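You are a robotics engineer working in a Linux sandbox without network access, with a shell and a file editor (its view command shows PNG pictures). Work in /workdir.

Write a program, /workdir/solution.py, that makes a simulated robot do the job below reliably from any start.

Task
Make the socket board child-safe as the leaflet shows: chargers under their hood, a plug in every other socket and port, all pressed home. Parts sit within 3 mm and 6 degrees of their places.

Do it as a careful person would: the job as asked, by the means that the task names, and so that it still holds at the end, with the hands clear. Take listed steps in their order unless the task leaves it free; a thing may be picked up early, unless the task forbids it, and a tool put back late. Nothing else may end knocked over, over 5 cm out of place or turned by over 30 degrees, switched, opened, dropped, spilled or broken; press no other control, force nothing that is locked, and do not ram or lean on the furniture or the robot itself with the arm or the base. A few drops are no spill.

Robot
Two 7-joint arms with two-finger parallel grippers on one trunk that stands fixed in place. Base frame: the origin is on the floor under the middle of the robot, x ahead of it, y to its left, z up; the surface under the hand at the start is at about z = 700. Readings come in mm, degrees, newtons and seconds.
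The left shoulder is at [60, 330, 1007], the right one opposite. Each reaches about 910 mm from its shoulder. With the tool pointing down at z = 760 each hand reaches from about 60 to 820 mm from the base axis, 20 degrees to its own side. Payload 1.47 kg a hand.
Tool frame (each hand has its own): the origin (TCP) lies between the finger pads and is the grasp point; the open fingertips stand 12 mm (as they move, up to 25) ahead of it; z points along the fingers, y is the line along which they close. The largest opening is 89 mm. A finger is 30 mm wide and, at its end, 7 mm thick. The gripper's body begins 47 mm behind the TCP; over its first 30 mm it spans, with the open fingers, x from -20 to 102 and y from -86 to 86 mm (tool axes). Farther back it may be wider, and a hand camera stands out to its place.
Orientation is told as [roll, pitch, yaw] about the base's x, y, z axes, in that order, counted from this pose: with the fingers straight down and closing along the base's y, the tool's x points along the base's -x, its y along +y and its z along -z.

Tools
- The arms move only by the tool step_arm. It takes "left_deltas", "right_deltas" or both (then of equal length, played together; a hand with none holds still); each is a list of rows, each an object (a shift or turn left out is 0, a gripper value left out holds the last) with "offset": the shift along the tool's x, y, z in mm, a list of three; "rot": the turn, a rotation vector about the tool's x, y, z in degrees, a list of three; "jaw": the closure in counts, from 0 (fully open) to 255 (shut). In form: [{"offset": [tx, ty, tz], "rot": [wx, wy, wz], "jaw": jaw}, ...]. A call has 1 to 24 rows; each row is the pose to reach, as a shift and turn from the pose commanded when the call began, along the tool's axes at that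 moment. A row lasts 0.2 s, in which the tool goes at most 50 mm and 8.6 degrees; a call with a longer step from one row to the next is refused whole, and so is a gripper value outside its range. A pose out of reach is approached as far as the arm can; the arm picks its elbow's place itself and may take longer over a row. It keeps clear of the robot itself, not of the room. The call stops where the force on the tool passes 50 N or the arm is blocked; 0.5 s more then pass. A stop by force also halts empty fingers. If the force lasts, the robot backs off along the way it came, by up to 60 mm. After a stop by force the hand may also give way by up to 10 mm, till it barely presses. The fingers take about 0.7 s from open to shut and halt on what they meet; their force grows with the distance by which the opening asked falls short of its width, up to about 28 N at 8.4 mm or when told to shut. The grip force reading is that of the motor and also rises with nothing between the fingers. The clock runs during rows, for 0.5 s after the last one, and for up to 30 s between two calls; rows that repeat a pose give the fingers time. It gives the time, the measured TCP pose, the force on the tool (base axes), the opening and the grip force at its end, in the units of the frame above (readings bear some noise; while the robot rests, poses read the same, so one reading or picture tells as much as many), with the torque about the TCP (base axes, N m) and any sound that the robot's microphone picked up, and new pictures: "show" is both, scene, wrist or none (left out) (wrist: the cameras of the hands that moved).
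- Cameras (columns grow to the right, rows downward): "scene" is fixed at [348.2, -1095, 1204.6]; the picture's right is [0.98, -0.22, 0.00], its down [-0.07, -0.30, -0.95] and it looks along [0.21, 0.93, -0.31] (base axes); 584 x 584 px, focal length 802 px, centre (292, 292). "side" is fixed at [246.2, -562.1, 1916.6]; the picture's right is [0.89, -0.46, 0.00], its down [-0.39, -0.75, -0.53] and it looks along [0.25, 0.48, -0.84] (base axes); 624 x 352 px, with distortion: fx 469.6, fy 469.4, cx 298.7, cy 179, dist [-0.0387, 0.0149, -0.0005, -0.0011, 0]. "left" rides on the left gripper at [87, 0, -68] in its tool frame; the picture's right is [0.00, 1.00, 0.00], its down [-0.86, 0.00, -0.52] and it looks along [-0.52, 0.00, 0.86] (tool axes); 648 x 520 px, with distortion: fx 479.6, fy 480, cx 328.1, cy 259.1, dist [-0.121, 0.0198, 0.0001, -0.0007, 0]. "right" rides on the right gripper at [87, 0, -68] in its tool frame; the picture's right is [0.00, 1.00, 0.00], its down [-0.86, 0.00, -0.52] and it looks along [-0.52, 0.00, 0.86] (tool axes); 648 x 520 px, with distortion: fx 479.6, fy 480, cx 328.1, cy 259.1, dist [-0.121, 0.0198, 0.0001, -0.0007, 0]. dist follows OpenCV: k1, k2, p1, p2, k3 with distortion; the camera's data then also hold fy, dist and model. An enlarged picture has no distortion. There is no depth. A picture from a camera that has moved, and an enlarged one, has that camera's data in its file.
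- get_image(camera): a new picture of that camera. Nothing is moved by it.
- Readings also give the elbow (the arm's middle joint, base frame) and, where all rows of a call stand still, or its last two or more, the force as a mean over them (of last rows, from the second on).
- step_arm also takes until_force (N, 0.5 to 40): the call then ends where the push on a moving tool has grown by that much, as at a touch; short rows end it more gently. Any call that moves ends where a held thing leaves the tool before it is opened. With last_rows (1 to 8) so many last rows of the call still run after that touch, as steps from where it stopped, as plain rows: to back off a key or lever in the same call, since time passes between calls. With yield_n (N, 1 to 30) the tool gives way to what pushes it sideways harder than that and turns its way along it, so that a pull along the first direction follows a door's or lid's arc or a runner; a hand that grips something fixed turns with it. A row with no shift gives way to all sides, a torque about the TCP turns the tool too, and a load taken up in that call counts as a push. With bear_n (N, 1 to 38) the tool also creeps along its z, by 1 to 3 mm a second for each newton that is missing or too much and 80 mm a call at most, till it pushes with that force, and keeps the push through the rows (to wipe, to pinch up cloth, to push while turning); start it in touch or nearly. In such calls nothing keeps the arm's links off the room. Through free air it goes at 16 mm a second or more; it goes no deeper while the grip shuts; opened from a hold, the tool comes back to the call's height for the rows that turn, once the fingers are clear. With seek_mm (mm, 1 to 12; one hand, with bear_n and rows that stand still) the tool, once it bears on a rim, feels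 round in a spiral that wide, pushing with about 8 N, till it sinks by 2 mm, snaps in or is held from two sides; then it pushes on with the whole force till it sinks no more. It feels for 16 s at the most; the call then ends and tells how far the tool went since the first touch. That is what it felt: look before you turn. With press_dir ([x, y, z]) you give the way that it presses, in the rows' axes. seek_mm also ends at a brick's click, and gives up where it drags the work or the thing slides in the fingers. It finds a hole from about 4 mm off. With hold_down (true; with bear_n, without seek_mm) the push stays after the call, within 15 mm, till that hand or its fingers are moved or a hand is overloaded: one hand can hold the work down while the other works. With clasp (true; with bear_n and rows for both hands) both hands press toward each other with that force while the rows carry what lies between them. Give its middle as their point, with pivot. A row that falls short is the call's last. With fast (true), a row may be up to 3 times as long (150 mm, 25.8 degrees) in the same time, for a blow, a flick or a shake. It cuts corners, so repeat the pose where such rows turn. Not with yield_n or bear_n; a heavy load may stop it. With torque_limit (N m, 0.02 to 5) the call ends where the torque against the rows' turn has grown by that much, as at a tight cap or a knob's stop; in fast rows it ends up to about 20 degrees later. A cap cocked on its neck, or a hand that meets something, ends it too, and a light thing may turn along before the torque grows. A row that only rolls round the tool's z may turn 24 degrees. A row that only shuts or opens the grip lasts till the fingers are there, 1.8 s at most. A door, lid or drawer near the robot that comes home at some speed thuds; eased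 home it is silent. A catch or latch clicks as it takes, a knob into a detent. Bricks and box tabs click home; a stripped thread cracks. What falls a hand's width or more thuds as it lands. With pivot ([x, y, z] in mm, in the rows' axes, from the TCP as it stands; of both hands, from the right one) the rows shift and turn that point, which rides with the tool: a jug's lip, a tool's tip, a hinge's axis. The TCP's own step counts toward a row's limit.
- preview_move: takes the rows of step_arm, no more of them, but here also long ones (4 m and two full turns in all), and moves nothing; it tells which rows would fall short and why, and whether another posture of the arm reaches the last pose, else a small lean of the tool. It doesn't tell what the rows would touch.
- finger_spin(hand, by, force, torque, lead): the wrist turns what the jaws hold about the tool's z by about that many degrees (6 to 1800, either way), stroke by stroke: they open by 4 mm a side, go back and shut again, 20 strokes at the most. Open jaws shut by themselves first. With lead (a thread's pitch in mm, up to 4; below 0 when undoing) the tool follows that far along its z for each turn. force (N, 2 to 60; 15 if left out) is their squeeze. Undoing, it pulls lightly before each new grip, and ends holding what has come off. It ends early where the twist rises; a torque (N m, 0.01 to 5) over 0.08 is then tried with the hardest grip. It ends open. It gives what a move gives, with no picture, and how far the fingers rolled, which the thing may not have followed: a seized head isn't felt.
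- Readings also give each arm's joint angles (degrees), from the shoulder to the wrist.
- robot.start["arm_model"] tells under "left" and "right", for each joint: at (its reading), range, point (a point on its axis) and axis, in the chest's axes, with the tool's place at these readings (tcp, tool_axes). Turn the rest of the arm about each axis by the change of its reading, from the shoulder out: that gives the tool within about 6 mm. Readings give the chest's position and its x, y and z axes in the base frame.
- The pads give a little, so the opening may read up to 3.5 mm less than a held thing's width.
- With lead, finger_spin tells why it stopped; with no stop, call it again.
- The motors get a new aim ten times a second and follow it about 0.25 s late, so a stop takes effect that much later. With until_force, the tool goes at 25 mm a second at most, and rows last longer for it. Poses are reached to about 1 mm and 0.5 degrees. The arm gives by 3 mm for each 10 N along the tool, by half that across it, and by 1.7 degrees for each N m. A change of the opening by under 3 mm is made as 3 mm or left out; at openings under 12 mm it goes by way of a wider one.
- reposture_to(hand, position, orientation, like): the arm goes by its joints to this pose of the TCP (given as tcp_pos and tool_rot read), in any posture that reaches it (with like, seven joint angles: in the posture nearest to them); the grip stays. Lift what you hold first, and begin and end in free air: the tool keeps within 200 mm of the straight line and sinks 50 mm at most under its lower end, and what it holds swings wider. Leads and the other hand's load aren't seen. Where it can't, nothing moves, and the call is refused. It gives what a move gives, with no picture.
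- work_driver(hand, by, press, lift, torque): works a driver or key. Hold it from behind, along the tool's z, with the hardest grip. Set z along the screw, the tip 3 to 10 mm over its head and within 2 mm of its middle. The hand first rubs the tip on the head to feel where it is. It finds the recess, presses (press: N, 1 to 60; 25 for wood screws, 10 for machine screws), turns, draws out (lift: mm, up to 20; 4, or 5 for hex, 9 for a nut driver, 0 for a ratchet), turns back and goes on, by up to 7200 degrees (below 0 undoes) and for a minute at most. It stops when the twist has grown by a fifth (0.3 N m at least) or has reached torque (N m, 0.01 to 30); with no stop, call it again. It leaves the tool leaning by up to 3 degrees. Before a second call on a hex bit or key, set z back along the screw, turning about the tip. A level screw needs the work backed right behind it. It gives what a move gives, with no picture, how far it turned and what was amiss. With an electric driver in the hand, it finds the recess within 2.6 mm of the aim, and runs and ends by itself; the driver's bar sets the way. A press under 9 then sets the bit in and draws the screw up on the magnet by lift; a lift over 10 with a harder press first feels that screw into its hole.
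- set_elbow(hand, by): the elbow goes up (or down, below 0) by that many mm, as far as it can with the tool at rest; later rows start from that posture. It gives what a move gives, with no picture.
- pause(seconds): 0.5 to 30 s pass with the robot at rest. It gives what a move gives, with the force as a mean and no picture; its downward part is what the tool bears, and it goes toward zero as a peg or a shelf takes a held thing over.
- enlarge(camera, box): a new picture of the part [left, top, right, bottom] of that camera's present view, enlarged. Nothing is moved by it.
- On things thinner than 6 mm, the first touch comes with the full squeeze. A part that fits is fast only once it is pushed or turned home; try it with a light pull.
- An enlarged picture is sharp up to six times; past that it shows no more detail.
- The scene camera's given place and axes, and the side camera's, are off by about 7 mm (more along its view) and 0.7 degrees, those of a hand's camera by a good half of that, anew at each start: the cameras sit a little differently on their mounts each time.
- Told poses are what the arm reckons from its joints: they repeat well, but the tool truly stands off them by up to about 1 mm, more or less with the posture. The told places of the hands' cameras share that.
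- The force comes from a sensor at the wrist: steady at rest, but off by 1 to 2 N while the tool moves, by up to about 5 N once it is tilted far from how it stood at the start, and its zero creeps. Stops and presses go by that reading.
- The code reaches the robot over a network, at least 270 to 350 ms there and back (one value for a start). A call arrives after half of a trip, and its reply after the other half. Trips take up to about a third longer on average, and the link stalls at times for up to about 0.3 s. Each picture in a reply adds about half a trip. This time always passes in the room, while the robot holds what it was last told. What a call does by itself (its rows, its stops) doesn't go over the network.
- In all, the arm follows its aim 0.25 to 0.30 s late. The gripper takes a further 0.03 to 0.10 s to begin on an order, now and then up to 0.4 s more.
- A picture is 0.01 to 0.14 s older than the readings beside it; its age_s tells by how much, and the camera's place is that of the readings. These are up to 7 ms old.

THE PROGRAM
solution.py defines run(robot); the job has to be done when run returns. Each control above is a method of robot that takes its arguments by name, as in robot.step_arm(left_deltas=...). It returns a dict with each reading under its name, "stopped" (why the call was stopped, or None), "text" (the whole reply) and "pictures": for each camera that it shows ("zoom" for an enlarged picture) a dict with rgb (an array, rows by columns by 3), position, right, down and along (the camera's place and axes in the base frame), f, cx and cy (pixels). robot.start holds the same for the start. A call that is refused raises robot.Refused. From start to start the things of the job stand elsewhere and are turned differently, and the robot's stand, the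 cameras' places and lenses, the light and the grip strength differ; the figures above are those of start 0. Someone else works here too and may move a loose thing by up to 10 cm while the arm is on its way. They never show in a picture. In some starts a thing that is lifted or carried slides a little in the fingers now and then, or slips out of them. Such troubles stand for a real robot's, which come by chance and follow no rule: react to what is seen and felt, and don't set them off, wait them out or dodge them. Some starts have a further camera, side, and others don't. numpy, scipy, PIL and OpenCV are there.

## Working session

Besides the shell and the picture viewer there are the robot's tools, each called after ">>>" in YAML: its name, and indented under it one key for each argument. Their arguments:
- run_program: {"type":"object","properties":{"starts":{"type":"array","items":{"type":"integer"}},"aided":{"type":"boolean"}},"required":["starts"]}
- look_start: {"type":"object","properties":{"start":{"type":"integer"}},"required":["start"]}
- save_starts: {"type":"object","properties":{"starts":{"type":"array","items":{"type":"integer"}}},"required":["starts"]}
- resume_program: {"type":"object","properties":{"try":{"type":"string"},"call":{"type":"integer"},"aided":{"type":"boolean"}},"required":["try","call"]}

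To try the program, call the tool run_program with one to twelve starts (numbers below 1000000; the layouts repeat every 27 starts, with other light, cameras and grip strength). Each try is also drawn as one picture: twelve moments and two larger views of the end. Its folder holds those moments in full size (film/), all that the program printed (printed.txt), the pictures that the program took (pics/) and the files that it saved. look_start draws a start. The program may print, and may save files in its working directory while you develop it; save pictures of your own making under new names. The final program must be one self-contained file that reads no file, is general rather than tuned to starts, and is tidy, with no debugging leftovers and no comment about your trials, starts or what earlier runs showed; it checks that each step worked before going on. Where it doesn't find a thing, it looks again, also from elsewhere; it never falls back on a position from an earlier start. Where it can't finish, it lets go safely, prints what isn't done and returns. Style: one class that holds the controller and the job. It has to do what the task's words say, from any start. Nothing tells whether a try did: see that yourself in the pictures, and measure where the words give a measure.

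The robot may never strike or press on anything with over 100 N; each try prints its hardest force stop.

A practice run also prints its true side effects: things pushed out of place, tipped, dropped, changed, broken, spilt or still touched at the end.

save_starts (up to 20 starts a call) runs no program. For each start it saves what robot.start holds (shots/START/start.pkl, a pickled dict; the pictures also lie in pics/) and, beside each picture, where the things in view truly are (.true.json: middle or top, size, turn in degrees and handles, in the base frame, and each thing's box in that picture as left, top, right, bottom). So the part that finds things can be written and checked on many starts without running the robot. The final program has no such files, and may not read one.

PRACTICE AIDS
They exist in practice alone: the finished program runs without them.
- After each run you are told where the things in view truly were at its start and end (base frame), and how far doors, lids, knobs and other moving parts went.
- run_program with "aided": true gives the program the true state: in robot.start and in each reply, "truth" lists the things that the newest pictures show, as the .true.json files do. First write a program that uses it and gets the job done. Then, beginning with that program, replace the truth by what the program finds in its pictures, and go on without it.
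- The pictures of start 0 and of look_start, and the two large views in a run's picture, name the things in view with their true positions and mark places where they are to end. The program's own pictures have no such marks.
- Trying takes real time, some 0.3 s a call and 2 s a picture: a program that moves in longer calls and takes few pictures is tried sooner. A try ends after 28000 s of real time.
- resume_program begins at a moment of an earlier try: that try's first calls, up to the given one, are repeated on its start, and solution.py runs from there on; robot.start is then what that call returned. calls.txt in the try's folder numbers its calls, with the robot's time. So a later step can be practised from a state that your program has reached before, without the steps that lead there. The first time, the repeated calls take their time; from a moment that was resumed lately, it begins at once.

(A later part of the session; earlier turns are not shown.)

View /workdir/dev/m1.png

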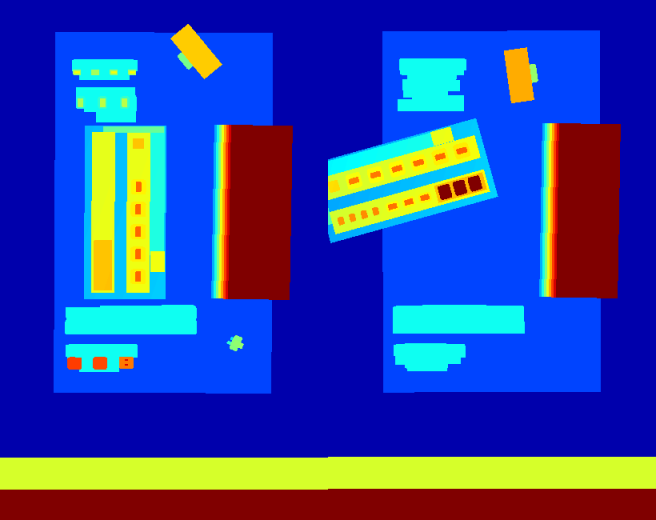

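```bash
cd /workdir && wc -l src/*.py && cat src/a_geometry.py src/b_shapes.py
```

```text
   226 src/a_geometry.py
   153 src/b_shapes.py
   492 src/c_vision.py
   114 src/d_map.py
   330 src/e_plan.py
   334 src/f_job.py
   389 src/g_handle.py
  2038 total
"""Makes the socket board child-safe: safety plugs, port plugs, chargers, then the hood.

Lengths are in mm, forces in N; poses are 4 x 4 matrices in the base frame unless named otherwise.
"""
import itertools
from functools import lru_cache
from types import SimpleNamespace

import cv2
import numpy as np
from scipy.ndimage import maximum_filter1d
from scipy.optimize import least_squares
from scipy.spatial import ConvexHull
from scipy.spatial.transform import Rotation, Slerp

# ---------------------------------------------------------------- poses

UP = np.array([0.0, 0.0, 1.0])
FINGERS_DOWN = np.diag([-1.0, 1.0, -1.0])


def unit(v):
    return v / (np.linalg.norm(v, axis=-1, keepdims=True) + 1e-12)


def wrap(degrees):
    return (degrees + 180.0) % 360.0 - 180.0


def turn(rotvec):
    """Rotation matrices of rotation vectors given in degrees."""
    return Rotation.from_rotvec(np.array(rotvec, float), degrees=True).as_matrix()


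def rotvec_of(rotation):
    return Rotation.from_matrix(rotation).as_rotvec(degrees=True)


def about(axis, degrees):
    """Rotation matrices about the coordinate axis with this index."""
    angle = np.radians(degrees)
    i, j = (axis + 1) % 3, (axis + 2) % 3
    out = np.zeros(np.shape(angle) + (3, 3))
    out[..., axis, axis] = 1.0
    out[..., i, i] = out[..., j, j] = np.cos(angle)
    out[..., j, i] = np.sin(angle)
    out[..., i, j] = -np.sin(angle)
    return out


def pose(position=(0, 0, 0), rotation=np.eye(3)):
    position = np.asarray(position, float)
    out = np.zeros(np.broadcast_shapes(position.shape[:-1], rotation.shape[:-2]) + (4, 4))
    out[..., :3, :3], out[..., :3, 3], out[..., 3, 3] = rotation, position, 1.0
    return out


def inverse(frame):
    rotation = np.swapaxes(frame[..., :3, :3], -1, -2)
    return pose(-np.einsum("...ij,...j->...i", rotation, frame[..., :3, 3]), rotation)


def apply(frame, points):
    """Points (n, 3) carried by one pose, or by each of many."""
    return np.asarray(points, float) @ np.swapaxes(frame[..., :3, :3], -1, -2) + frame[..., None, :3, 3]


def shifted(frame, offset):
    out = frame.copy()
    out[..., :3, 3] += offset
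    return out


def apart(a, b):
    """Distance and angle between two poses."""
    return np.linalg.norm(a[:3, 3] - b[:3, 3]), np.linalg.norm(rotvec_of(a[:3, :3].T @ b[:3, :3]))


def angle_between(a, b):
    return np.degrees(np.arccos(np.clip(np.sum(unit(a) * unit(b), -1), -1.0, 1.0)))


def swing(start, end):
    """Rotation vector of the shortest turn from one direction to another."""
    axis = np.cross(start, end)
    if np.linalg.norm(axis) < 1e-9:
        axis = np.cross(start, [1.0, 0.0, 0.0])
    return unit(axis) * angle_between(start, end)


def lattice(*axes):
    return np.stack(np.meshgrid(*axes, indexing="ij"), -1).reshape(-1, len(axes)).astype(float)


# ---------------------------------------------------------------- the arm

UPPER_ARM = np.array([52.5, 0.0, 293.0])
FOREARM = np.array([-77.5, 0.0, 342.5])
WRIST_TO_TCP = np.array([-76.0, 0.0, 246.8])
FLANGE = np.diag([-1.0, -1.0, 1.0])
EASY_STRETCH, FULL_STRETCH = 615.0, 646.5


def arm_of(start, hand):
    """Shoulder, joint signs and joint ranges of one arm."""
    model = start["arm_model"][hand]
    side = np.sign(model["axis"][0][2])
    return SimpleNamespace(shoulder=np.add(start["chest position"], model["point"][0]),
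                           signs=np.array([side, 1, side, 1, side, 1, side]), ranges=np.array(model["range"]))


def stretch(arm, tools):
    """Least distance from shoulder to wrist that these tool poses need."""
    axis = tools[..., :3, 2]
    flange = tools[..., :3, 3] - WRIST_TO_TCP[2] * axis - arm.shoulder
    along = np.sum(flange * axis, -1)
    across = np.sqrt(np.maximum(np.sum(flange * flange, -1) - along ** 2, 0.0))
    return np.hypot(across + WRIST_TO_TCP[0], along)


def posture(arm, tool):
    """The easiest elbow-up joint angles for a tool pose and their cost, or None if there are none."""
    q7 = np.arange(-168.0, 169.0, 3.0)
    hand = tool[:3, :3] @ FLANGE @ about(2, -q7)
    wrist = tool[:3, 3] - hand @ WRIST_TO_TCP - arm.shoulder
    span = np.linalg.norm(wrist, axis=1)
    upper, fore = np.linalg.norm(UPPER_ARM), np.linalg.norm(FOREARM)
    bend = np.arccos(np.clip((span ** 2 - upper ** 2 - fore ** 2) / (2 * upper * fore), -1, 1))
    q4 = np.degrees(bend) + angle_between(UPPER_ARM, FOREARM)
    in_forearm = about(1, -q4) @ UPPER_ARM + FOREARM
    in_hand = np.einsum("nji,nj->ni", hand, wrist)
    ratio = in_forearm[:, 2] / np.hypot(in_hand[:, 0], in_hand[:, 2])
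    best = None
    for wrist_side, shoulder_side in itertools.product((1, -1), repeat=2):
        q6 = wrap(np.degrees(wrist_side * np.arccos(np.clip(ratio, -1, 1))
                             - np.arctan2(in_hand[:, 0], in_hand[:, 2])))
        bent = np.einsum("nij,nj->ni", about(1, q6), in_hand)
        q5 = wrap(np.degrees(np.arctan2(0.0, in_forearm[:, 0]) - np.arctan2(bent[:, 1], bent[:, 0])))
        top = hand @ about(1, -q6) @ about(2, -q5) @ about(1, -q4)
        q1 = np.degrees(np.arctan2(shoulder_side * top[:, 1, 2], shoulder_side * top[:, 0, 2]))
        q2 = shoulder_side * np.degrees(np.arccos(np.clip(top[:, 2, 2], -1, 1)))
        q3 = np.degrees(np.arctan2(shoulder_side * top[:, 2, 1], -shoulder_side * top[:, 2, 0]))
        joints = np.stack([q1, q2, q3, q4, q5, q6, q7], 1) * arm.signs
        free = ((joints > arm.ranges[:, 0] + 5) & (joints < arm.ranges[:, 1] - 5)).all(1)
        normal = top[:, :, 1]
        lean = angle_between(normal, np.cross(UP, wrist))
        cost = ((lean / 30) ** 2 + (q5 / 70) ** 2 + (q3 / 120) ** 2 + (np.maximum(abs(q7) - 145, 0) / 15) ** 2
                + np.maximum(span - EASY_STRETCH, 0) / 10 + np.maximum(q6 - 120, 0) / 15)
        cost[~free | (span > FULL_STRETCH) | (abs(ratio) > 1) | (lean > 50) | (abs(q5) > 105) | (q6 < 12)] = np.inf
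        i = np.argmin(cost)
        if np.isfinite(cost[i]) and (best is None or cost[i] < best.cost):
            best = SimpleNamespace(joints=joints[i], cost=cost[i], lean=lean[i])
    return best


def elbow_lean(arm, joints):
    """How far the plane of the arm leans from the upright at these joint angles."""
    q1, q2, q3, q4 = (joints * arm.signs)[:4]
    top = about(2, q1) @ about(1, q2) @ about(2, q3)
    return angle_between(top[:, 1], np.cross(UP, top @ (UPPER_ARM + about(1, q4) @ FOREARM)))


def lean_and_spin(rotation):
    """A tool's orientation as a lean from straight down, after a spin about the vertical."""
    lean = swing(-UP, rotation[:, 2])
    upright = turn(-lean) @ rotation @ FINGERS_DOWN
    return lean, np.degrees(np.arctan2(upright[1, 0], upright[0, 0]))


def tool_rotation(lean, spin):
    return turn(lean) @ about(2, spin) @ FINGERS_DOWN


# ---------------------------------------------------------------- the gripper

FULL_GAP = 88.8
FINGER_HALF, FINGER_THICK, PAD_LENGTH = 15.3, 7.0, 38.0
CAMERA_MOUNT = pose([87.0, 0.0, -68.0], about(1, -31.14) @ about(2, 90.0))


def tip_reach(gap):
    """How far the fingertips stand ahead of the TCP."""
    return np.sqrt(55.0 ** 2 - (gap / 2 - 8.5) ** 2) - 29.6


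def finger_boxes(gap):
    """Opposite corners of the pads, their backs and the knuckles, in the tool frame."""
    tip, inner = tip_reach(gap), gap / 2
    one = np.array([[[-FINGER_HALF, inner, tip - 40], [FINGER_HALF, inner + FINGER_THICK, tip]],
                    [[-8.5, inner + FINGER_THICK, tip - 40], [8.5, inner + 14, tip - 8.5]],
                    [[-14.0, inner + 1, tip - 62], [14.0, inner + 21, tip - 40]]])
    return np.concatenate([one, one * [1, -1, 1]])


def box_corners(low, high):
    return lattice(*zip(low, high))


def box_edges(low, high, step):
    """Points along the edges of a box."""
    ticks = [np.linspace(a, b, int(np.ceil(abs(b - a) / step)) + 1) for a, b in zip(low, high)]
    points = lattice(*ticks)
    return points[(np.isclose(points, low) | np.isclose(points, high)).sum(1) >= 2]


@lru_cache(maxsize=None)
def finger_points(gap):
    """Outline of the front ends of both fingers."""
    boxes = finger_boxes(gap)[[0, 1, 3, 4]]
    return np.vstack([box_edges(*box, 7.7 if i % 2 else 5.2) for i, box in enumerate(boxes)])


@lru_cache(maxsize=None)
def body_points(gap):
    """Outline of the knuckles, the gripper's body, its camera and the wrist."""
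    tip, inner = tip_reach(gap), gap / 2
    knuckles = [box_edges(*box, 15.0) for box in finger_boxes(gap)[[2, 5]]]
    links = lattice([-7, 7], [-0.39 * gap - 52, 0.39 * gap + 52], [tip - 66, tip - 82])
    housing = [box_edges([-25, -51, -60], [25, 51, -46], 17.0), box_edges([-37, -48, -153], [37, 48, -125], 30.0),
               box_edges([-57, -18, -119], [-30, 18, -82], 13.0)]
    camera = apply(CAMERA_MOUNT, box_edges([-20, -15, -27], [20, 15, 0], 14.0))
    rings = [apply(pose([0, 0, z], about(2, np.arange(0, 360, 45))), [[40, 0, 0]])[:, 0] for z in (-180, -230, -285)]
    return np.vstack(knuckles + [links, [[0, inner + 33, tip - 55], [0, -inner - 33, tip - 55]]]
                     + housing + [camera] + rings)


# ---------------------------------------------------------------- the things of the job

def block(size, centre, corner=0.0, edge=0.0):
    """A convex piece: a box with rounded upright corners and rounded rims."""
    half = np.array(size) / 2
    points = []
    for quarter, arc, rim, side in lattice(range(4), np.linspace(0, 90, 5), (0, 45, 90), (-1, 1)):
        heading, rim = np.radians(quarter * 90 + arc), np.radians(rim)
        middle = np.radians(quarter * 90 + 45)
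        flat = np.sign([np.cos(middle), np.sin(middle)]) * (half[:2] - corner)
        flat += (corner - edge + edge * np.cos(rim)) * np.array([np.cos(heading), np.sin(heading)])
        points.append([*flat, side * (half[2] - edge + edge * np.sin(rim))])
    return SimpleNamespace(frame=pose(centre), half=half, round=corner, edge=edge, pin=False,
                           points=np.unique(np.round(points, 4), axis=0) + centre)


def blade(size, x, y, yaw=0.0, taper=(0.35, 0.8, 2.0)):
    """A convex piece: a flat pin with a tapered tip that hangs under the seating plane."""
    half = np.array(size) / 2
    frame = pose([x, y, -half[2]], about(2, yaw))
    shank = box_corners(-half + [0, 0, taper[2]], half)
    tip = box_corners(-half + [taper[0], taper[1], 0], half * [1, 1, -1] - [taper[0], taper[1], 0])
    return SimpleNamespace(frame=frame, half=half, pin=True, points=apply(frame, np.vstack([shank, tip])))


def rectangle(x, y, z, width, height, corner, step=4.0):
    """Points and outward normals along the straight sides of a level, rounded rectangle."""
    half, points, normals = (width / 2, height / 2), [], []
    for axis, sign in itertools.product((0, 1), (-1, 1)):
        run = half[1 - axis] - corner
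        for along in np.linspace(-run, run, max(3, int(2 * run / step) + 1)):
            point, normal = np.array([x, y, z], float), np.zeros(3)
            point[axis] += sign * half[axis]
            point[1 - axis] += along
            normal[axis] = sign
            points.append(point)
            normals.append(normal)
    return np.array(points), np.array(normals)


def resting_ways(pieces, middle):
    """The ways a part can lie on a level surface: its rotation, its height and how far it may rock."""
    points = np.vstack([piece.points for piece in pieces])
    ways = []
    for plane in np.unique(np.round(ConvexHull(points).equations, 3), axis=0):
        rotation = turn(swing(unit(plane[:3]), -UP))
        placed = (points - middle) @ rotation.T
        depth = -placed[:, 2].min()
        feet = cv2.convexHull(placed[placed[:, 2] < 0.25 - depth, :2].astype(np.float32))
        margin = cv2.pointPolygonTest(feet, (0.0, 0.0), True) if len(feet) > 2 else -1.0
        if margin > 1.0:
            ways.append(SimpleNamespace(rotation=rotation, height=depth - (rotation @ middle)[2],
                                        rock=np.degrees(np.arctan2(margin, depth)), depth=depth))
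    kept = []
    for way in sorted(ways, key=lambda way: (round(way.depth, 1), -way.rock)):
        if all(angle_between(way.rotation[2], other.rotation[2]) > 12 for other in kept):
            kept.append(way)
    return kept


def part(name, pieces, seats, grips, entry, press, mark=None, outlet=None):
    """A kind of part. Its frame lies where it meets the board, with z up when it is seated.

    grips lists (piece, closing axis, whether it can be pressed home so); entry is the height at which it
    begins to engage, press the force that seats it. A keyed plug has a mark; a charger has an outlet and bare pins.
    """
    volumes = [np.prod(piece.half) for piece in pieces]
    middle = np.average([piece.frame[:3, 3] for piece in pieces], axis=0, weights=volumes)
    points = np.vstack([piece.points for piece in pieces])
    return SimpleNamespace(name=name, pieces=pieces, seats=[pose(seat) for seat in seats], grips=grips, entry=entry,
                           press=press, mark=mark, outlet=outlet, middle=middle, points=points,
                           shadow=ConvexHull(points).area / 4.4,
                           coloured=[piece for piece in pieces if not (outlet and piece.pin)],
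                           radius=np.linalg.norm(points - middle, axis=1).max(), top=points[:, 2].max(),
                           twins=[pose()] if mark is not None else [pose(), pose(rotation=about(2, 180))],
                           ways=resting_ways(pieces, middle))


def bare_body(kind):
    """A kind as it shows when its pins are hidden in the board."""
    return SimpleNamespace(**{**vars(kind), "coloured": [piece for piece in kind.pieces if not piece.pin]})


def middle_of(kind, frame):
    return apply(frame, kind.middle[None])[..., 0, :]


def placed(kind, rotation, middle):
    """The pose of a part that has this rotation and its middle here."""
    return pose(middle - rotation @ kind.middle, rotation)


def turn_between(kind, a, b):
    """The angle between two poses of a part, whichever of its like ends is taken."""
    return min(apart(a @ twin, b)[1] for twin in kind.twins)


STRIP_Y, STRIP_SIZE, BOARD_HEIGHT, PAD_HEIGHT, CHANNEL_DEPTH = 44.0, (399.0, 56.0), 41.5, 8.0, 29.5

THREE_PIN = part(
    "three-pin plug",
    [block((24, 12, 14), (0, 0, 10), 2.0, 2.0), block((36, 36, 3), (0, 0, 1.5), 6.0, 1.0),
     blade((1.5, 6.3, 17), 0, 6.1), blade((1.5, 6.3, 17), -6.8, -6.15, -30), blade((1.5, 6.3, 17), 6.8, -6.15, 30)],
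    seats=[(-160 + 56 * i, STRIP_Y, 0) for i in range(6)],
    grips=[(0, 1, True), (0, 0, True), (1, 0, False), (1, 1, False)], entry=17.0, press=35.0,
    mark=np.array([[-4.0, 9.0, 3.1], [4.0, 9.0, 3.1], [0.0, 16.0, 3.1]]))
TWO_PIN = part(
    "two-pin plug",
    [block((20, 12, 14), (0, 0, 10), 2.0, 2.0), block((30, 22, 3), (0, 0, 1.5), 6.0, 1.0),
     blade((1.5, 6.3, 16), -6.3, 0), blade((1.5, 6.3, 16), 6.3, 0)],
    seats=[(-40 + 42 * i, -STRIP_Y, 0) for i in range(3)],
    grips=[(0, 1, True), (0, 0, True), (1, 0, False), (1, 1, False)], entry=16.0, press=35.0)
PORT_PLUG = part(
    "port plug",
    [block((13, 18, 15), (0, 0, 7.5), 2.0, 2.0), blade((4.5, 12, 9), 0, 0, taper=(0.5, 0.5, 1.0))],
    seats=[(88 + 30 * i, -STRIP_Y, 0) for i in range(4)],
    grips=[(0, 1, True), (0, 0, True), (0, 2, False)], entry=9.0, press=28.0)
CHARGER = part(
    "charger",
    [block((28, 34, 40), (0, 0, 20), 4.0, 4.0), blade((1.5, 6.3, 16), -6.3, 0), blade((1.5, 6.3, 16), 6.3, 0)],
    seats=[(-170 + 39 * i, -STRIP_Y, PAD_HEIGHT) for i in range(3)],
    grips=[(0, 1, True), (0, 0, True)], entry=16.0, press=35.0, outlet=rectangle(0, 0, 40, 12.1, 5.2, 1.0, 1.4))
HOOD = part(
    "hood",
    [block((44, 14, 16), (0, 0, 64.6), 3.0, 3.0), block((131, 51, 56.6), (0, 0, 28.3), 0.5, 0.5)],
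    seats=[(-132, -STRIP_Y, 0)],
    grips=[(0, 1, True), (0, 0, True), (1, 1, True), (1, 2, False)], entry=PAD_HEIGHT, press=35.0)
LEAFLET_ORDER = (THREE_PIN, TWO_PIN, PORT_PLUG, CHARGER, HOOD)

# The two strips, the chargers' pad, the switch, the base, the mains plug and the two runs of its cord.
BOARD_PIECES = [block((*STRIP_SIZE, 30), (0, STRIP_Y, -15)), block((*STRIP_SIZE, 30), (0, -STRIP_Y, -15)),
                block((123, 43, PAD_HEIGHT), (-132, -STRIP_Y, PAD_HEIGHT / 2)), block((24, 26, 8), (172, STRIP_Y, 4)),
                block((432, 202, 12), (1, 11, -CHANNEL_DEPTH - 6)), block((50, 34, 30), (-122, 92, -15)),
                block((320, 36, 8), (55, 90, -25)), block((14, 150, 14), (208, 31, -20))]


def board_lines():
    """The printed outlines round the sockets (dark or light lines) and the strips' rims (shade 0)."""
    printed = [(THREE_PIN, 39.7, 39.7, 8, -1), (TWO_PIN, 32.3, 26.7, 6, -1), (PORT_PLUG, 15.2, 22.8, 4, -1),
               (CHARGER, 32.2, 35.8, 7, 1)]
    runs = [(*rectangle(*seat[:3, 3], width, height, corner), shade)
            for kind, width, height, corner, shade in printed for seat in kind.seats]
    runs += [(*rectangle(0, y, 0, *STRIP_SIZE, 4, 7.0), 0) for y in (STRIP_Y, -STRIP_Y)]
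    return SimpleNamespace(points=np.vstack([run[0] for run in runs]), normals=np.vstack([run[1] for run in runs]),
                           shade=np.concatenate([np.full(len(run[0]), run[2]) for run in runs]))


BOARD_LINES = board_lines()
LEAFLET_WIDTH, LEAFLET_SLOPE = 425.0, np.array([150.0, 0.0, 265.0])
TABLE_LEVEL, MAT_HEIGHT, RACK_HEIGHT, RAIL_WIDTH = 700.0, 15.0, 20.0, 12.0
CELL, MAP_CORNER, MAP_SIZE = 2.0, np.array([50.0, -900.0]), np.array([1300.0, 1800.0])
```

```bash
cd /workdir && cat src/e_plan.py
```

```text
# ---------------------------------------------------------------- grasps and plans

SPARE_GAP, APPROACH, DROP, REGRASP_COST, MOST_PITCH = 9.0, 36.0, 6.0, 4.0, 46.0


def grasps_on(kind, index, axis, firm):
    """Tool poses in the part's frame that pinch one piece, with their widths and costs."""
    piece = kind.pieces[index]
    centre, width = piece.frame[:3, 3], 2 * piece.half[axis]
    outlines = [apply(other.frame, box_edges(-other.half, other.half, 2.0)) - centre for other in kind.pieces]
    wider = [points for points in outlines if abs(points[:, axis]).max() > width / 2 + 0.3]
    flat = np.maximum(piece.half - [piece.round, piece.round, piece.edge], 0.5) * (np.arange(3) != axis)
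    face = lattice(*(np.linspace(-half, half, 13 if half else 1) for half in flat))
    tip = tip_reach(width)
    for sign, angle in itertools.product((1, -1), np.arange(0, 360, 7.5)):
        closing = sign * np.eye(3)[axis]
        ahead = about(axis, angle) @ np.eye(3)[(axis + 1) % 3]
        rotation = np.column_stack([np.cross(closing, ahead), closing, ahead])
        on_face, blocking = face @ rotation, np.vstack(wider + [np.zeros((0, 3))]) @ rotation
        nearest = (np.vstack(outlines) @ ahead).min()
        for aside in (0, -6, 6, -12, 12):
            in_way = blocking[abs(blocking[:, 0] - aside) < FINGER_HALF + 1.5, 2]
            deepest = min(in_way.min(initial=np.inf) - 1.6, on_face[:, 2].max() + 2, nearest + 32)
            for lead in deepest - np.array([0, 3, 7, 12]):
                touched = (abs(on_face[:, 0] - aside) < FINGER_HALF - 1) & (on_face[:, 2] < lead - 1)
                if touched.sum() < 8:
                    continue
                contact, bite = face[touched].mean(0) + centre, lead - on_face[touched, 2].min()
                span = np.sqrt(face[touched].var(0).sum())
                if span < 2.2 or bite < 4:
                    continue
                cost = (3.2 / span) ** 2 + (4 / bite) ** 2 + abs(aside) / 15 + (0.0 if firm else 0.7)
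                cost += (np.linalg.norm(contact - kind.middle) / 14 / span) ** 2
                pitch = angle_between(ahead, -UP)
                press = (pitch / 24) ** 2 + (np.linalg.norm(contact[:2]) / 5) ** 2
                yield (pose(centre + rotation @ [aside, 0, lead - tip], rotation), contact, width, cost,
                       press if firm and pitch < MOST_PITCH else np.inf)


@lru_cache(maxsize=None)
def grasps_of(name):
    kind = next(kind for kind in LEAFLET_ORDER if kind.name == name)
    columns = zip(*(grasp for grip in kind.grips for grasp in grasps_on(kind, *grip)))
    return SimpleNamespace(**dict(zip(("tool", "contact", "width", "cost", "press"), map(np.array, columns))))


def backed(tools, distance):
    return tools @ pose([0, 0, -distance])


def room_cost(margins, tools, widths, skew=0.0):
    """How tight it is for the hand to come to these poses and to shut or open there; infinite if it can't."""
    cost = np.full(len(tools), np.inf)
    for width in np.unique(widths):
        gap = opening_for(width, skew)
        tips = np.vstack([finger_points(width), finger_points(gap)])
        chosen = np.flatnonzero((widths == width) & (tools[:, 2, 2] < -0.3))
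        chosen = chosen[headroom(margins.near, tools[chosen], tips) > 0.6]
        body = np.minimum(headroom(margins.far, tools[chosen], body_points(gap)),
                          headroom(margins.far, backed(tools[chosen], APPROACH), body_points(gap)))
        way_in = np.min([headroom(margins.near, backed(tools[chosen], share * APPROACH), tips)
                         for share in (0.0, 0.5, 1.0)], axis=0)
        cost[chosen] = np.where((body > 5) & (way_in > 0.6), 5 / np.maximum(body, 5) + 1 / np.maximum(way_in, 1), np.inf)
    return cost


def reach_cost(arm, tools):
    """A quick measure of how hard these tool poses are for an arm; infinite if they are out of reach."""
    span = stretch(arm, tools)
    homeward = (arm.shoulder - tools[..., :3, 3]) * [1, 1, 0]
    from_limit = angle_between(tools[..., :3, 0] * [1, 1, 0], homeward)
    tilt = angle_between(tools[..., :3, 2], -UP)
    across = np.maximum(-np.sign(arm.shoulder[1]) * tools[..., 1, 3], 0)
    cost = (np.maximum(span - EASY_STRETCH, 0) / 12 + (tilt / 55) ** 2 + (across / 180) ** 2
            + (np.maximum(45 - from_limit, 0) / 15) ** 2)
    return np.where((span < FULL_STRETCH - 1) & (span > 230) & (from_limit > 18) & (across < 270), cost, np.inf)


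def within_reach(arm, tool, lift):
    """Whether the arm has a good posture at this pose and on the way to it."""
    postures = (posture(arm, way) for way in (tool, backed(tool, APPROACH), shifted(tool, UP * lift)))
    return all(found is not None and found.cost < 7 for found in postures)


def skewed(kind, frame, skew):
    """A part's pose, turned about the vertical through its middle."""
    return placed(kind, about(2, skew) @ frame[:3, :3], middle_of(kind, frame))


def opening_for(width, skew=0.0):
    return min(width + SPARE_GAP + 0.5 * abs(skew), FULL_GAP)


def outline_of(kind, step):
    return np.vstack([apply(piece.frame, box_edges(-piece.half, piece.half, step)) for piece in kind.pieces])


def free_spots(kind, frame, margins, mat, level):
    """Roomy places on the mat for a part, far apart, and the mask of where it may lie."""
    free = np.uint8(mat & (margins.bare < level + 1))
    room = cv2.distanceTransform(free, cv2.DIST_L2, 3) * CELL
    grid = lattice(np.arange(450, 830, 20), np.arange(-560, 561, 20), [level])
    home = middle_of(kind, frame) * [1, 1, 0] + UP * level
    worth = (np.minimum(heights_at(room, grid), kind.radius + 60) - 0.1 * abs(grid[:, 0] - 620)
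             - 0.05 * np.linalg.norm(grid - home, axis=1))
    spots = [home] if heights_at(room, home) > 0.6 * kind.radius + 14 else []
    for spot in grid[np.argsort(-worth)]:
        if len(spots) < 6 and heights_at(room, spot) > 0.6 * kind.radius + 14 and all(
                np.linalg.norm(spot - other) > 100 for other in spots):
            spots.append(spot)
    return spots, cv2.erode(free, disc(10))


def stations(kind, spots, safe):
    """For each way of resting, the poses in which a part could be set down on these spots."""
    for way in kind.ways:
        frames = np.array([placed(kind, about(2, yaw) @ way.rotation, spot + UP * (way.depth + 0.5))
                           for spot in spots for yaw in range(0, 360, 30)]).reshape(-1, 4, 4)
        frames = frames[heights_at(safe, apply(frames, outline_of(kind, 10.0))).all(-1)]
        if len(frames):
            yield way, frames


def tried_before(tools, tried):
    """A surcharge on the tool poses that are like those that have led to a setback."""
    return sum(6.0 * ((angle_between(tools[:, :3, 2], other[:3, 2]) < 10)
                      & (angle_between(tools[:, :3, 1], other[:3, 1]) < 10)) for other in tried)


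def plan(arms, kind, frame, seats, margins, mat, level, tried):
    """The next carry that brings a part into a seat, or to a rest from which a new grasp leads on; or None.

    seats maps their numbers to their poses; the far ones go first. A skewed grasp turns a small plug about the
    vertical as the fingers shut.
    """
    grasps = grasps_of(kind.name)

    def hold_costs(frames, room):
        cost = np.full((len(frames), len(arms), len(room)), np.inf, np.float32)
        chosen = np.flatnonzero(np.isfinite(room))
        for i, arm in enumerate(arms.values()):
            cost[:, i, chosen] = reach_cost(arm, frames[:, None] @ grasps.tool[chosen]) + room[chosen]
        return cost

    def pick_costs(skew):
        start = skewed(kind, frame, skew)
        room = room_cost(margins, start @ grasps.tool, grasps.width, skew) + tried_before(start @ grasps.tool, tried)
        return hold_costs(start[None], room + grasps.cost + (2 + abs(skew) / 10 if skew else 0))[0]

    def station_costs(frames, rock, around):
        """The costs of leaving the part there, if need be from a little higher, and of taking it again."""
        room = room_cost(around, frames[0] @ grasps.tool, grasps.width)
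        raised = room_cost(around, shifted(frames[0], UP * DROP) @ grasps.tool, grasps.width) if rock > 15 else np.inf
        return hold_costs(frames, np.minimum(room, raised + 2) + 12 / rock), hold_costs(frames, room)

    def choose(skews):
        picks, unchecked = np.array([pick_costs(skew) for skew in skews]), set(range(len(numbers), len(ends)))
        for _ in range(120):
            values = np.where(np.arange(len(ends)) < len(numbers), 0, np.inf).astype(np.float32)
            for _ in range(4 * len(takes[:1])):
                onward = (puts + values[:, None, None]).min(0) + np.float32(grasps.cost + REGRASP_COST)
                values[len(numbers):] = (takes + onward).min((1, 2))
            total = puts + values[:, None, None] + picks.min(0)
            end, side, grasp = np.unravel_index(np.argmin(total), total.shape)
            if not np.isfinite(total[end, side, grasp]):
                return None
            hand, skew, tool = list(arms)[side], np.argmin(picks[:, side, grasp]), grasps.tool[grasp]
            alike = angle_between(np.swapaxes(grasps.tool[:, :3, :3], 1, 2), tool[:3, :3].T).max(1) < 1
            if end in unchecked:
                unchecked.remove(end)
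                rest = end - len(numbers)
                puts[end:end + 1], takes[rest:rest + 1] = station_costs(ends[end:end + 1], rocks[rest], margins)
            elif not within_reach(arms[hand], skewed(kind, frame, skews[skew]) @ tool, 40):
                picks[skew, side, alike] = np.inf
            elif not within_reach(arms[hand], ends[end] @ tool, 40):
                puts[end, side, alike] = np.inf
            else:
                seated = end < len(numbers)
                drop = 0 if seated or np.isfinite(takes[end - len(numbers), side, grasp]) else DROP
                return SimpleNamespace(hand=hand, grasp=tool, contact=grasps.contact[grasp], width=grasps.width[grasp],
                                       skew=skews[skew], end=shifted(ends[end], UP * drop), rough=False,
                                       seat=numbers[end] if seated else None, cost=total[end, side, grasp])
        return None

    numbers = [number for number in seats for _ in kind.twins]
    ends = np.array([seat @ twin for seat in seats.values() for twin in kind.twins])
    nearness = 0.015 * (ends[:, 0, 3].max() - ends[:, 0, 3])
    puts = np.concatenate([hold_costs(end[None], room_cost(margins, end @ grasps.tool, grasps.width) + grasps.press + near)
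                           for end, near in zip(ends, nearness)])
    takes, rocks = puts[:0], []
    direct = choose([0])
    if direct is not None and direct.cost < 9:
        return direct
    flat = margins_of(np.full((8, 8), level, np.float32))
    for way, frames in stations(kind, *free_spots(kind, frame, margins, mat, level)):
        ends, puts, takes = map(np.concatenate, zip((ends, puts, takes), (frames, *station_costs(frames, way.rock, flat))))
        rocks += [way.rock] * len(frames)
    return choose([0] if kind in (CHARGER, HOOD) else [0, -10, 10, -20, 20]) or direct


def rough_pinches(kind, frame, margins, tried):
    """Costs, tool poses and widths of pinches that fit round a part in a tight spot, however it lies."""
    points, middle = apply(frame, outline_of(kind, 2.0)), middle_of(kind, frame)
    lean, aside = lattice([0, -15, 15, -30, 30, -45, 45], np.arange(-15, 16, 2.5)).T
    for heading in range(0, 360, 5):
        level = pose(middle, about(2, heading) @ FINGERS_DOWN)
        across = apply(inverse(level), points)[:, 1]
        width = float(np.ceil(np.ptp(across)))
        if width > FULL_GAP - SPARE_GAP:
            continue
        tools = level @ pose(np.column_stack([aside, np.full(len(aside), (across.max() + across.min()) / 2), 0 * aside]),
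                             about(1, lean)) @ pose([0, 0, -tip_reach(width)])
        tips = np.vstack([finger_points(gap) for gap in (width, opening_for(width))])
        sink = np.minimum(headroom(margins.near, tools, tips) - 1, middle[2] - points[:, 2].min())
        tools = shifted(tools, -np.outer(sink, UP))
        held = apply(inverse(tools), points)
        covered = (abs(held[..., 0]) < FINGER_HALF - 1) & (held[..., 2] < tip_reach(width) - 1)
        squareness = abs(level[:3, 1] @ frame[:3, :3]).max()
        cost = (room_cost(margins, tools, np.full(len(tools), width)) + 0.5 / (covered.mean(1) + 1e-3)
                + 8 * (1 - squareness) + tried_before(tools, tried))
        yield from ((cost[i], tools[i], width) for i in np.flatnonzero(cost < 30))


def channel_pinches(kind, frame, board, tried):
    """The like for a part that lies in the channel between the strips, into which the fingers just fit."""
    points = apply(inverse(board) @ frame, kind.points)
    (x, y, _), width = (points.min(0) + points.max(0)) / 2, float(np.ceil(np.ptp(points[:, 0])))
    if abs(x) < 180 and abs(y) < 12 and points[:, 2].min() < -15 and width < FULL_GAP - SPARE_GAP:
        for lean, yaw in lattice([0, -8, 8, -16, 16], [90, 270]):
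            rise = 1.5 + (opening_for(width) / 2 + FINGER_THICK) * abs(np.sin(np.radians(lean)))
            tips = board @ pose([x, 0, rise - CHANNEL_DEPTH], about(1, lean) @ about(2, yaw) @ FINGERS_DOWN)
            tool = backed(tips, tip_reach(width))
            yield 5 + abs(lean) / 4 + float(np.sum(tried_before(tool[None], tried))), tool, width


def plan_clearing(arms, kind, frame, board, margins, mat, level, tried):
    """A rough carry that takes a part out of a tight spot and leaves it in the open; or None."""
    pinches = [*rough_pinches(kind, frame, margins, tried), *channel_pinches(kind, frame, board, tried)]
    pinches = [(cost + reach_cost(arm, tool), hand, tool, width) for cost, tool, width in pinches
               for hand, arm in arms.items()]
    spots = [spot for spot in free_spots(kind, frame, margins, mat, level)[0]
             if np.linalg.norm((spot - middle_of(kind, frame))[:2]) > 30]
    for cost, hand, tool, width in sorted((pinch for pinch in pinches if pinch[0] < 30), key=lambda pinch: pinch[0])[:200]:
        grasp = inverse(frame) @ tool
        lowest = min(apply(frame, kind.points)[:, 2].min(), apply(tool, finger_points(width))[:, 2].min())
        for spot in spots if within_reach(arms[hand], tool, 40) else ():
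            end = placed(kind, frame[:3, :3], spot + UP * (middle_of(kind, frame)[2] - lowest + 1))
            if np.isfinite(room_cost(margins, (end @ grasp)[None], np.array([width]))[0]) and within_reach(
                    arms[hand], end @ grasp, 40):
                return SimpleNamespace(hand=hand, grasp=grasp, contact=kind.middle, width=width, skew=0, end=end,
                                       rough=True, seat=None, cost=cost)
    return None


# ---------------------------------------------------------------- viewpoints and paths

def camera_poses(mount, target, distance, slants):
    """Tool poses from which the camera has the target a little above its middle, from all round."""
    slant, bearing, roll = lattice(slants, range(0, 360, 30), range(0, 360, 30)).T
    sight = about(2, bearing) @ about(1, 180 - slant)
    cameras = pose(target - distance * sight[:, :, 2], sight @ about(2, roll) @ about(0, -7))
    return cameras @ inverse(mount)


def viewpoint(arm, tool, mount, target, distance, radius, margins, seen_from):
    """The handiest pose for a slanting look at a target from a new side, or None."""
    tools = camera_poses(mount, target, distance, (14, 26, 36, 46))
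    sights = unit((tools @ mount)[:, :3, 3] - target)
    cost = reach_cost(arm, tools) + (np.maximum(34 - angle_between(sights, UP), 0) / 12) ** 2
    cost += np.linalg.norm(tools[:, :3, 3] - tool[:3, 3], axis=1) / 400 + angle_between(tools[:, :3, 0], tool[:3, 0]) / 150
    for sight in seen_from:
        cost += (np.maximum(50 - angle_between(sights, sight), 0) / 9) ** 2
    line = target + sights[:, None] * np.linspace(radius, distance, 30)[:, None]
    cost += 3 * (line[..., 2] - 0.6 * radius < heights_at(margins.far, line)).any(1)
    outline = np.vstack([finger_points(FULL_GAP), body_points(FULL_GAP)])
    cost[headroom(margins.far, tools, outline) < 25] = np.inf
    for i in np.argsort(cost)[:40]:
        found = posture(arm, tools[i]) if np.isfinite(cost[i]) else None
        if found is not None and found.cost < 4 and found.joints[1] > 5:
            return tools[i]
    return None


def spin_of(arm, tool, joints):
    """A tool's lean and spin, the spin counted in the turn of the wrist that these joint angles have."""
    lean, spin = lean_and_spin(tool[:3, :3])
    reach = tool[:3, 3] - arm.shoulder
    rough = np.degrees(np.arctan2(reach[1], reach[0])) + 180 - joints[6] * arm.signs[6]
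    return lean, rough + wrap(spin - rough)


def sweep(arm, start, start_joints, end, end_joints):
    """Poses from one tool pose to another, in an arc round the shoulder and not across the wrist's limit."""
    ends = []
    for tool, joints in ((start, start_joints), (end, end_joints)):
        x, y, z = backed(tool, WRIST_TO_TCP[2])[:3, 3] - arm.shoulder
        lean, spin = spin_of(arm, tool, joints)
        ends.append([np.hypot(x, y), np.arctan2(y, x), z, spin, *lean])
    steps = np.linspace(*ends, 61)
    radius, heading, z, spin = steps.T[:4]
    flange = arm.shoulder + np.column_stack([radius * np.cos(heading), radius * np.sin(heading), z])
    return backed(pose(flange, tool_rotation(steps[:, 4:], spin)), -WRIST_TO_TCP[2])


def over_obstacles(path, outline, heights):
    """A path raised, and if need be bent toward the robot, so that the outline stays over the map."""
    options = []
    for pull in (0, 70, 140, 220):
        bent = shifted(path, np.outer(np.sin(np.linspace(0, np.pi, len(path))), [-pull, 0, 0]))
        need = maximum_filter1d(np.maximum(-headroom(heights, bent, outline), 0), 5)
        lift = np.minimum(np.maximum.accumulate(need), np.maximum.accumulate(need[::-1])[::-1])
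        options.append((lift.max() + 0.3 * pull, shifted(bent, np.outer(lift, UP))))
    return min(options, key=lambda option: option[0])[1]


def in_rows(path, step=44.0):
    """Evenly spaced poses along a path, after its first, no farther apart than a row may go."""
    rotations = Rotation.from_matrix(path[:, :3, :3])
    turns = np.degrees((rotations[:-1].inv() * rotations[1:]).magnitude())
    effort = np.maximum(np.linalg.norm(np.diff(path[:, :3, 3], axis=0), axis=1) / step, turns / 7.8) + 1e-6
    effort = np.append(0, np.cumsum(effort))
    stops = np.linspace(0, effort[-1], int(effort[-1]) + 2)[1:]
    return pose(np.column_stack([np.interp(stops, effort, values) for values in path[:, :3, 3].T]),
                Slerp(effort, rotations)(stops).as_matrix())


def rows_of(origin, poses):
    return [{"offset": step[:3, 3].tolist(), "rot": rotvec_of(step[:3, :3]).tolist()} for step in inverse(origin) @ poses]
```

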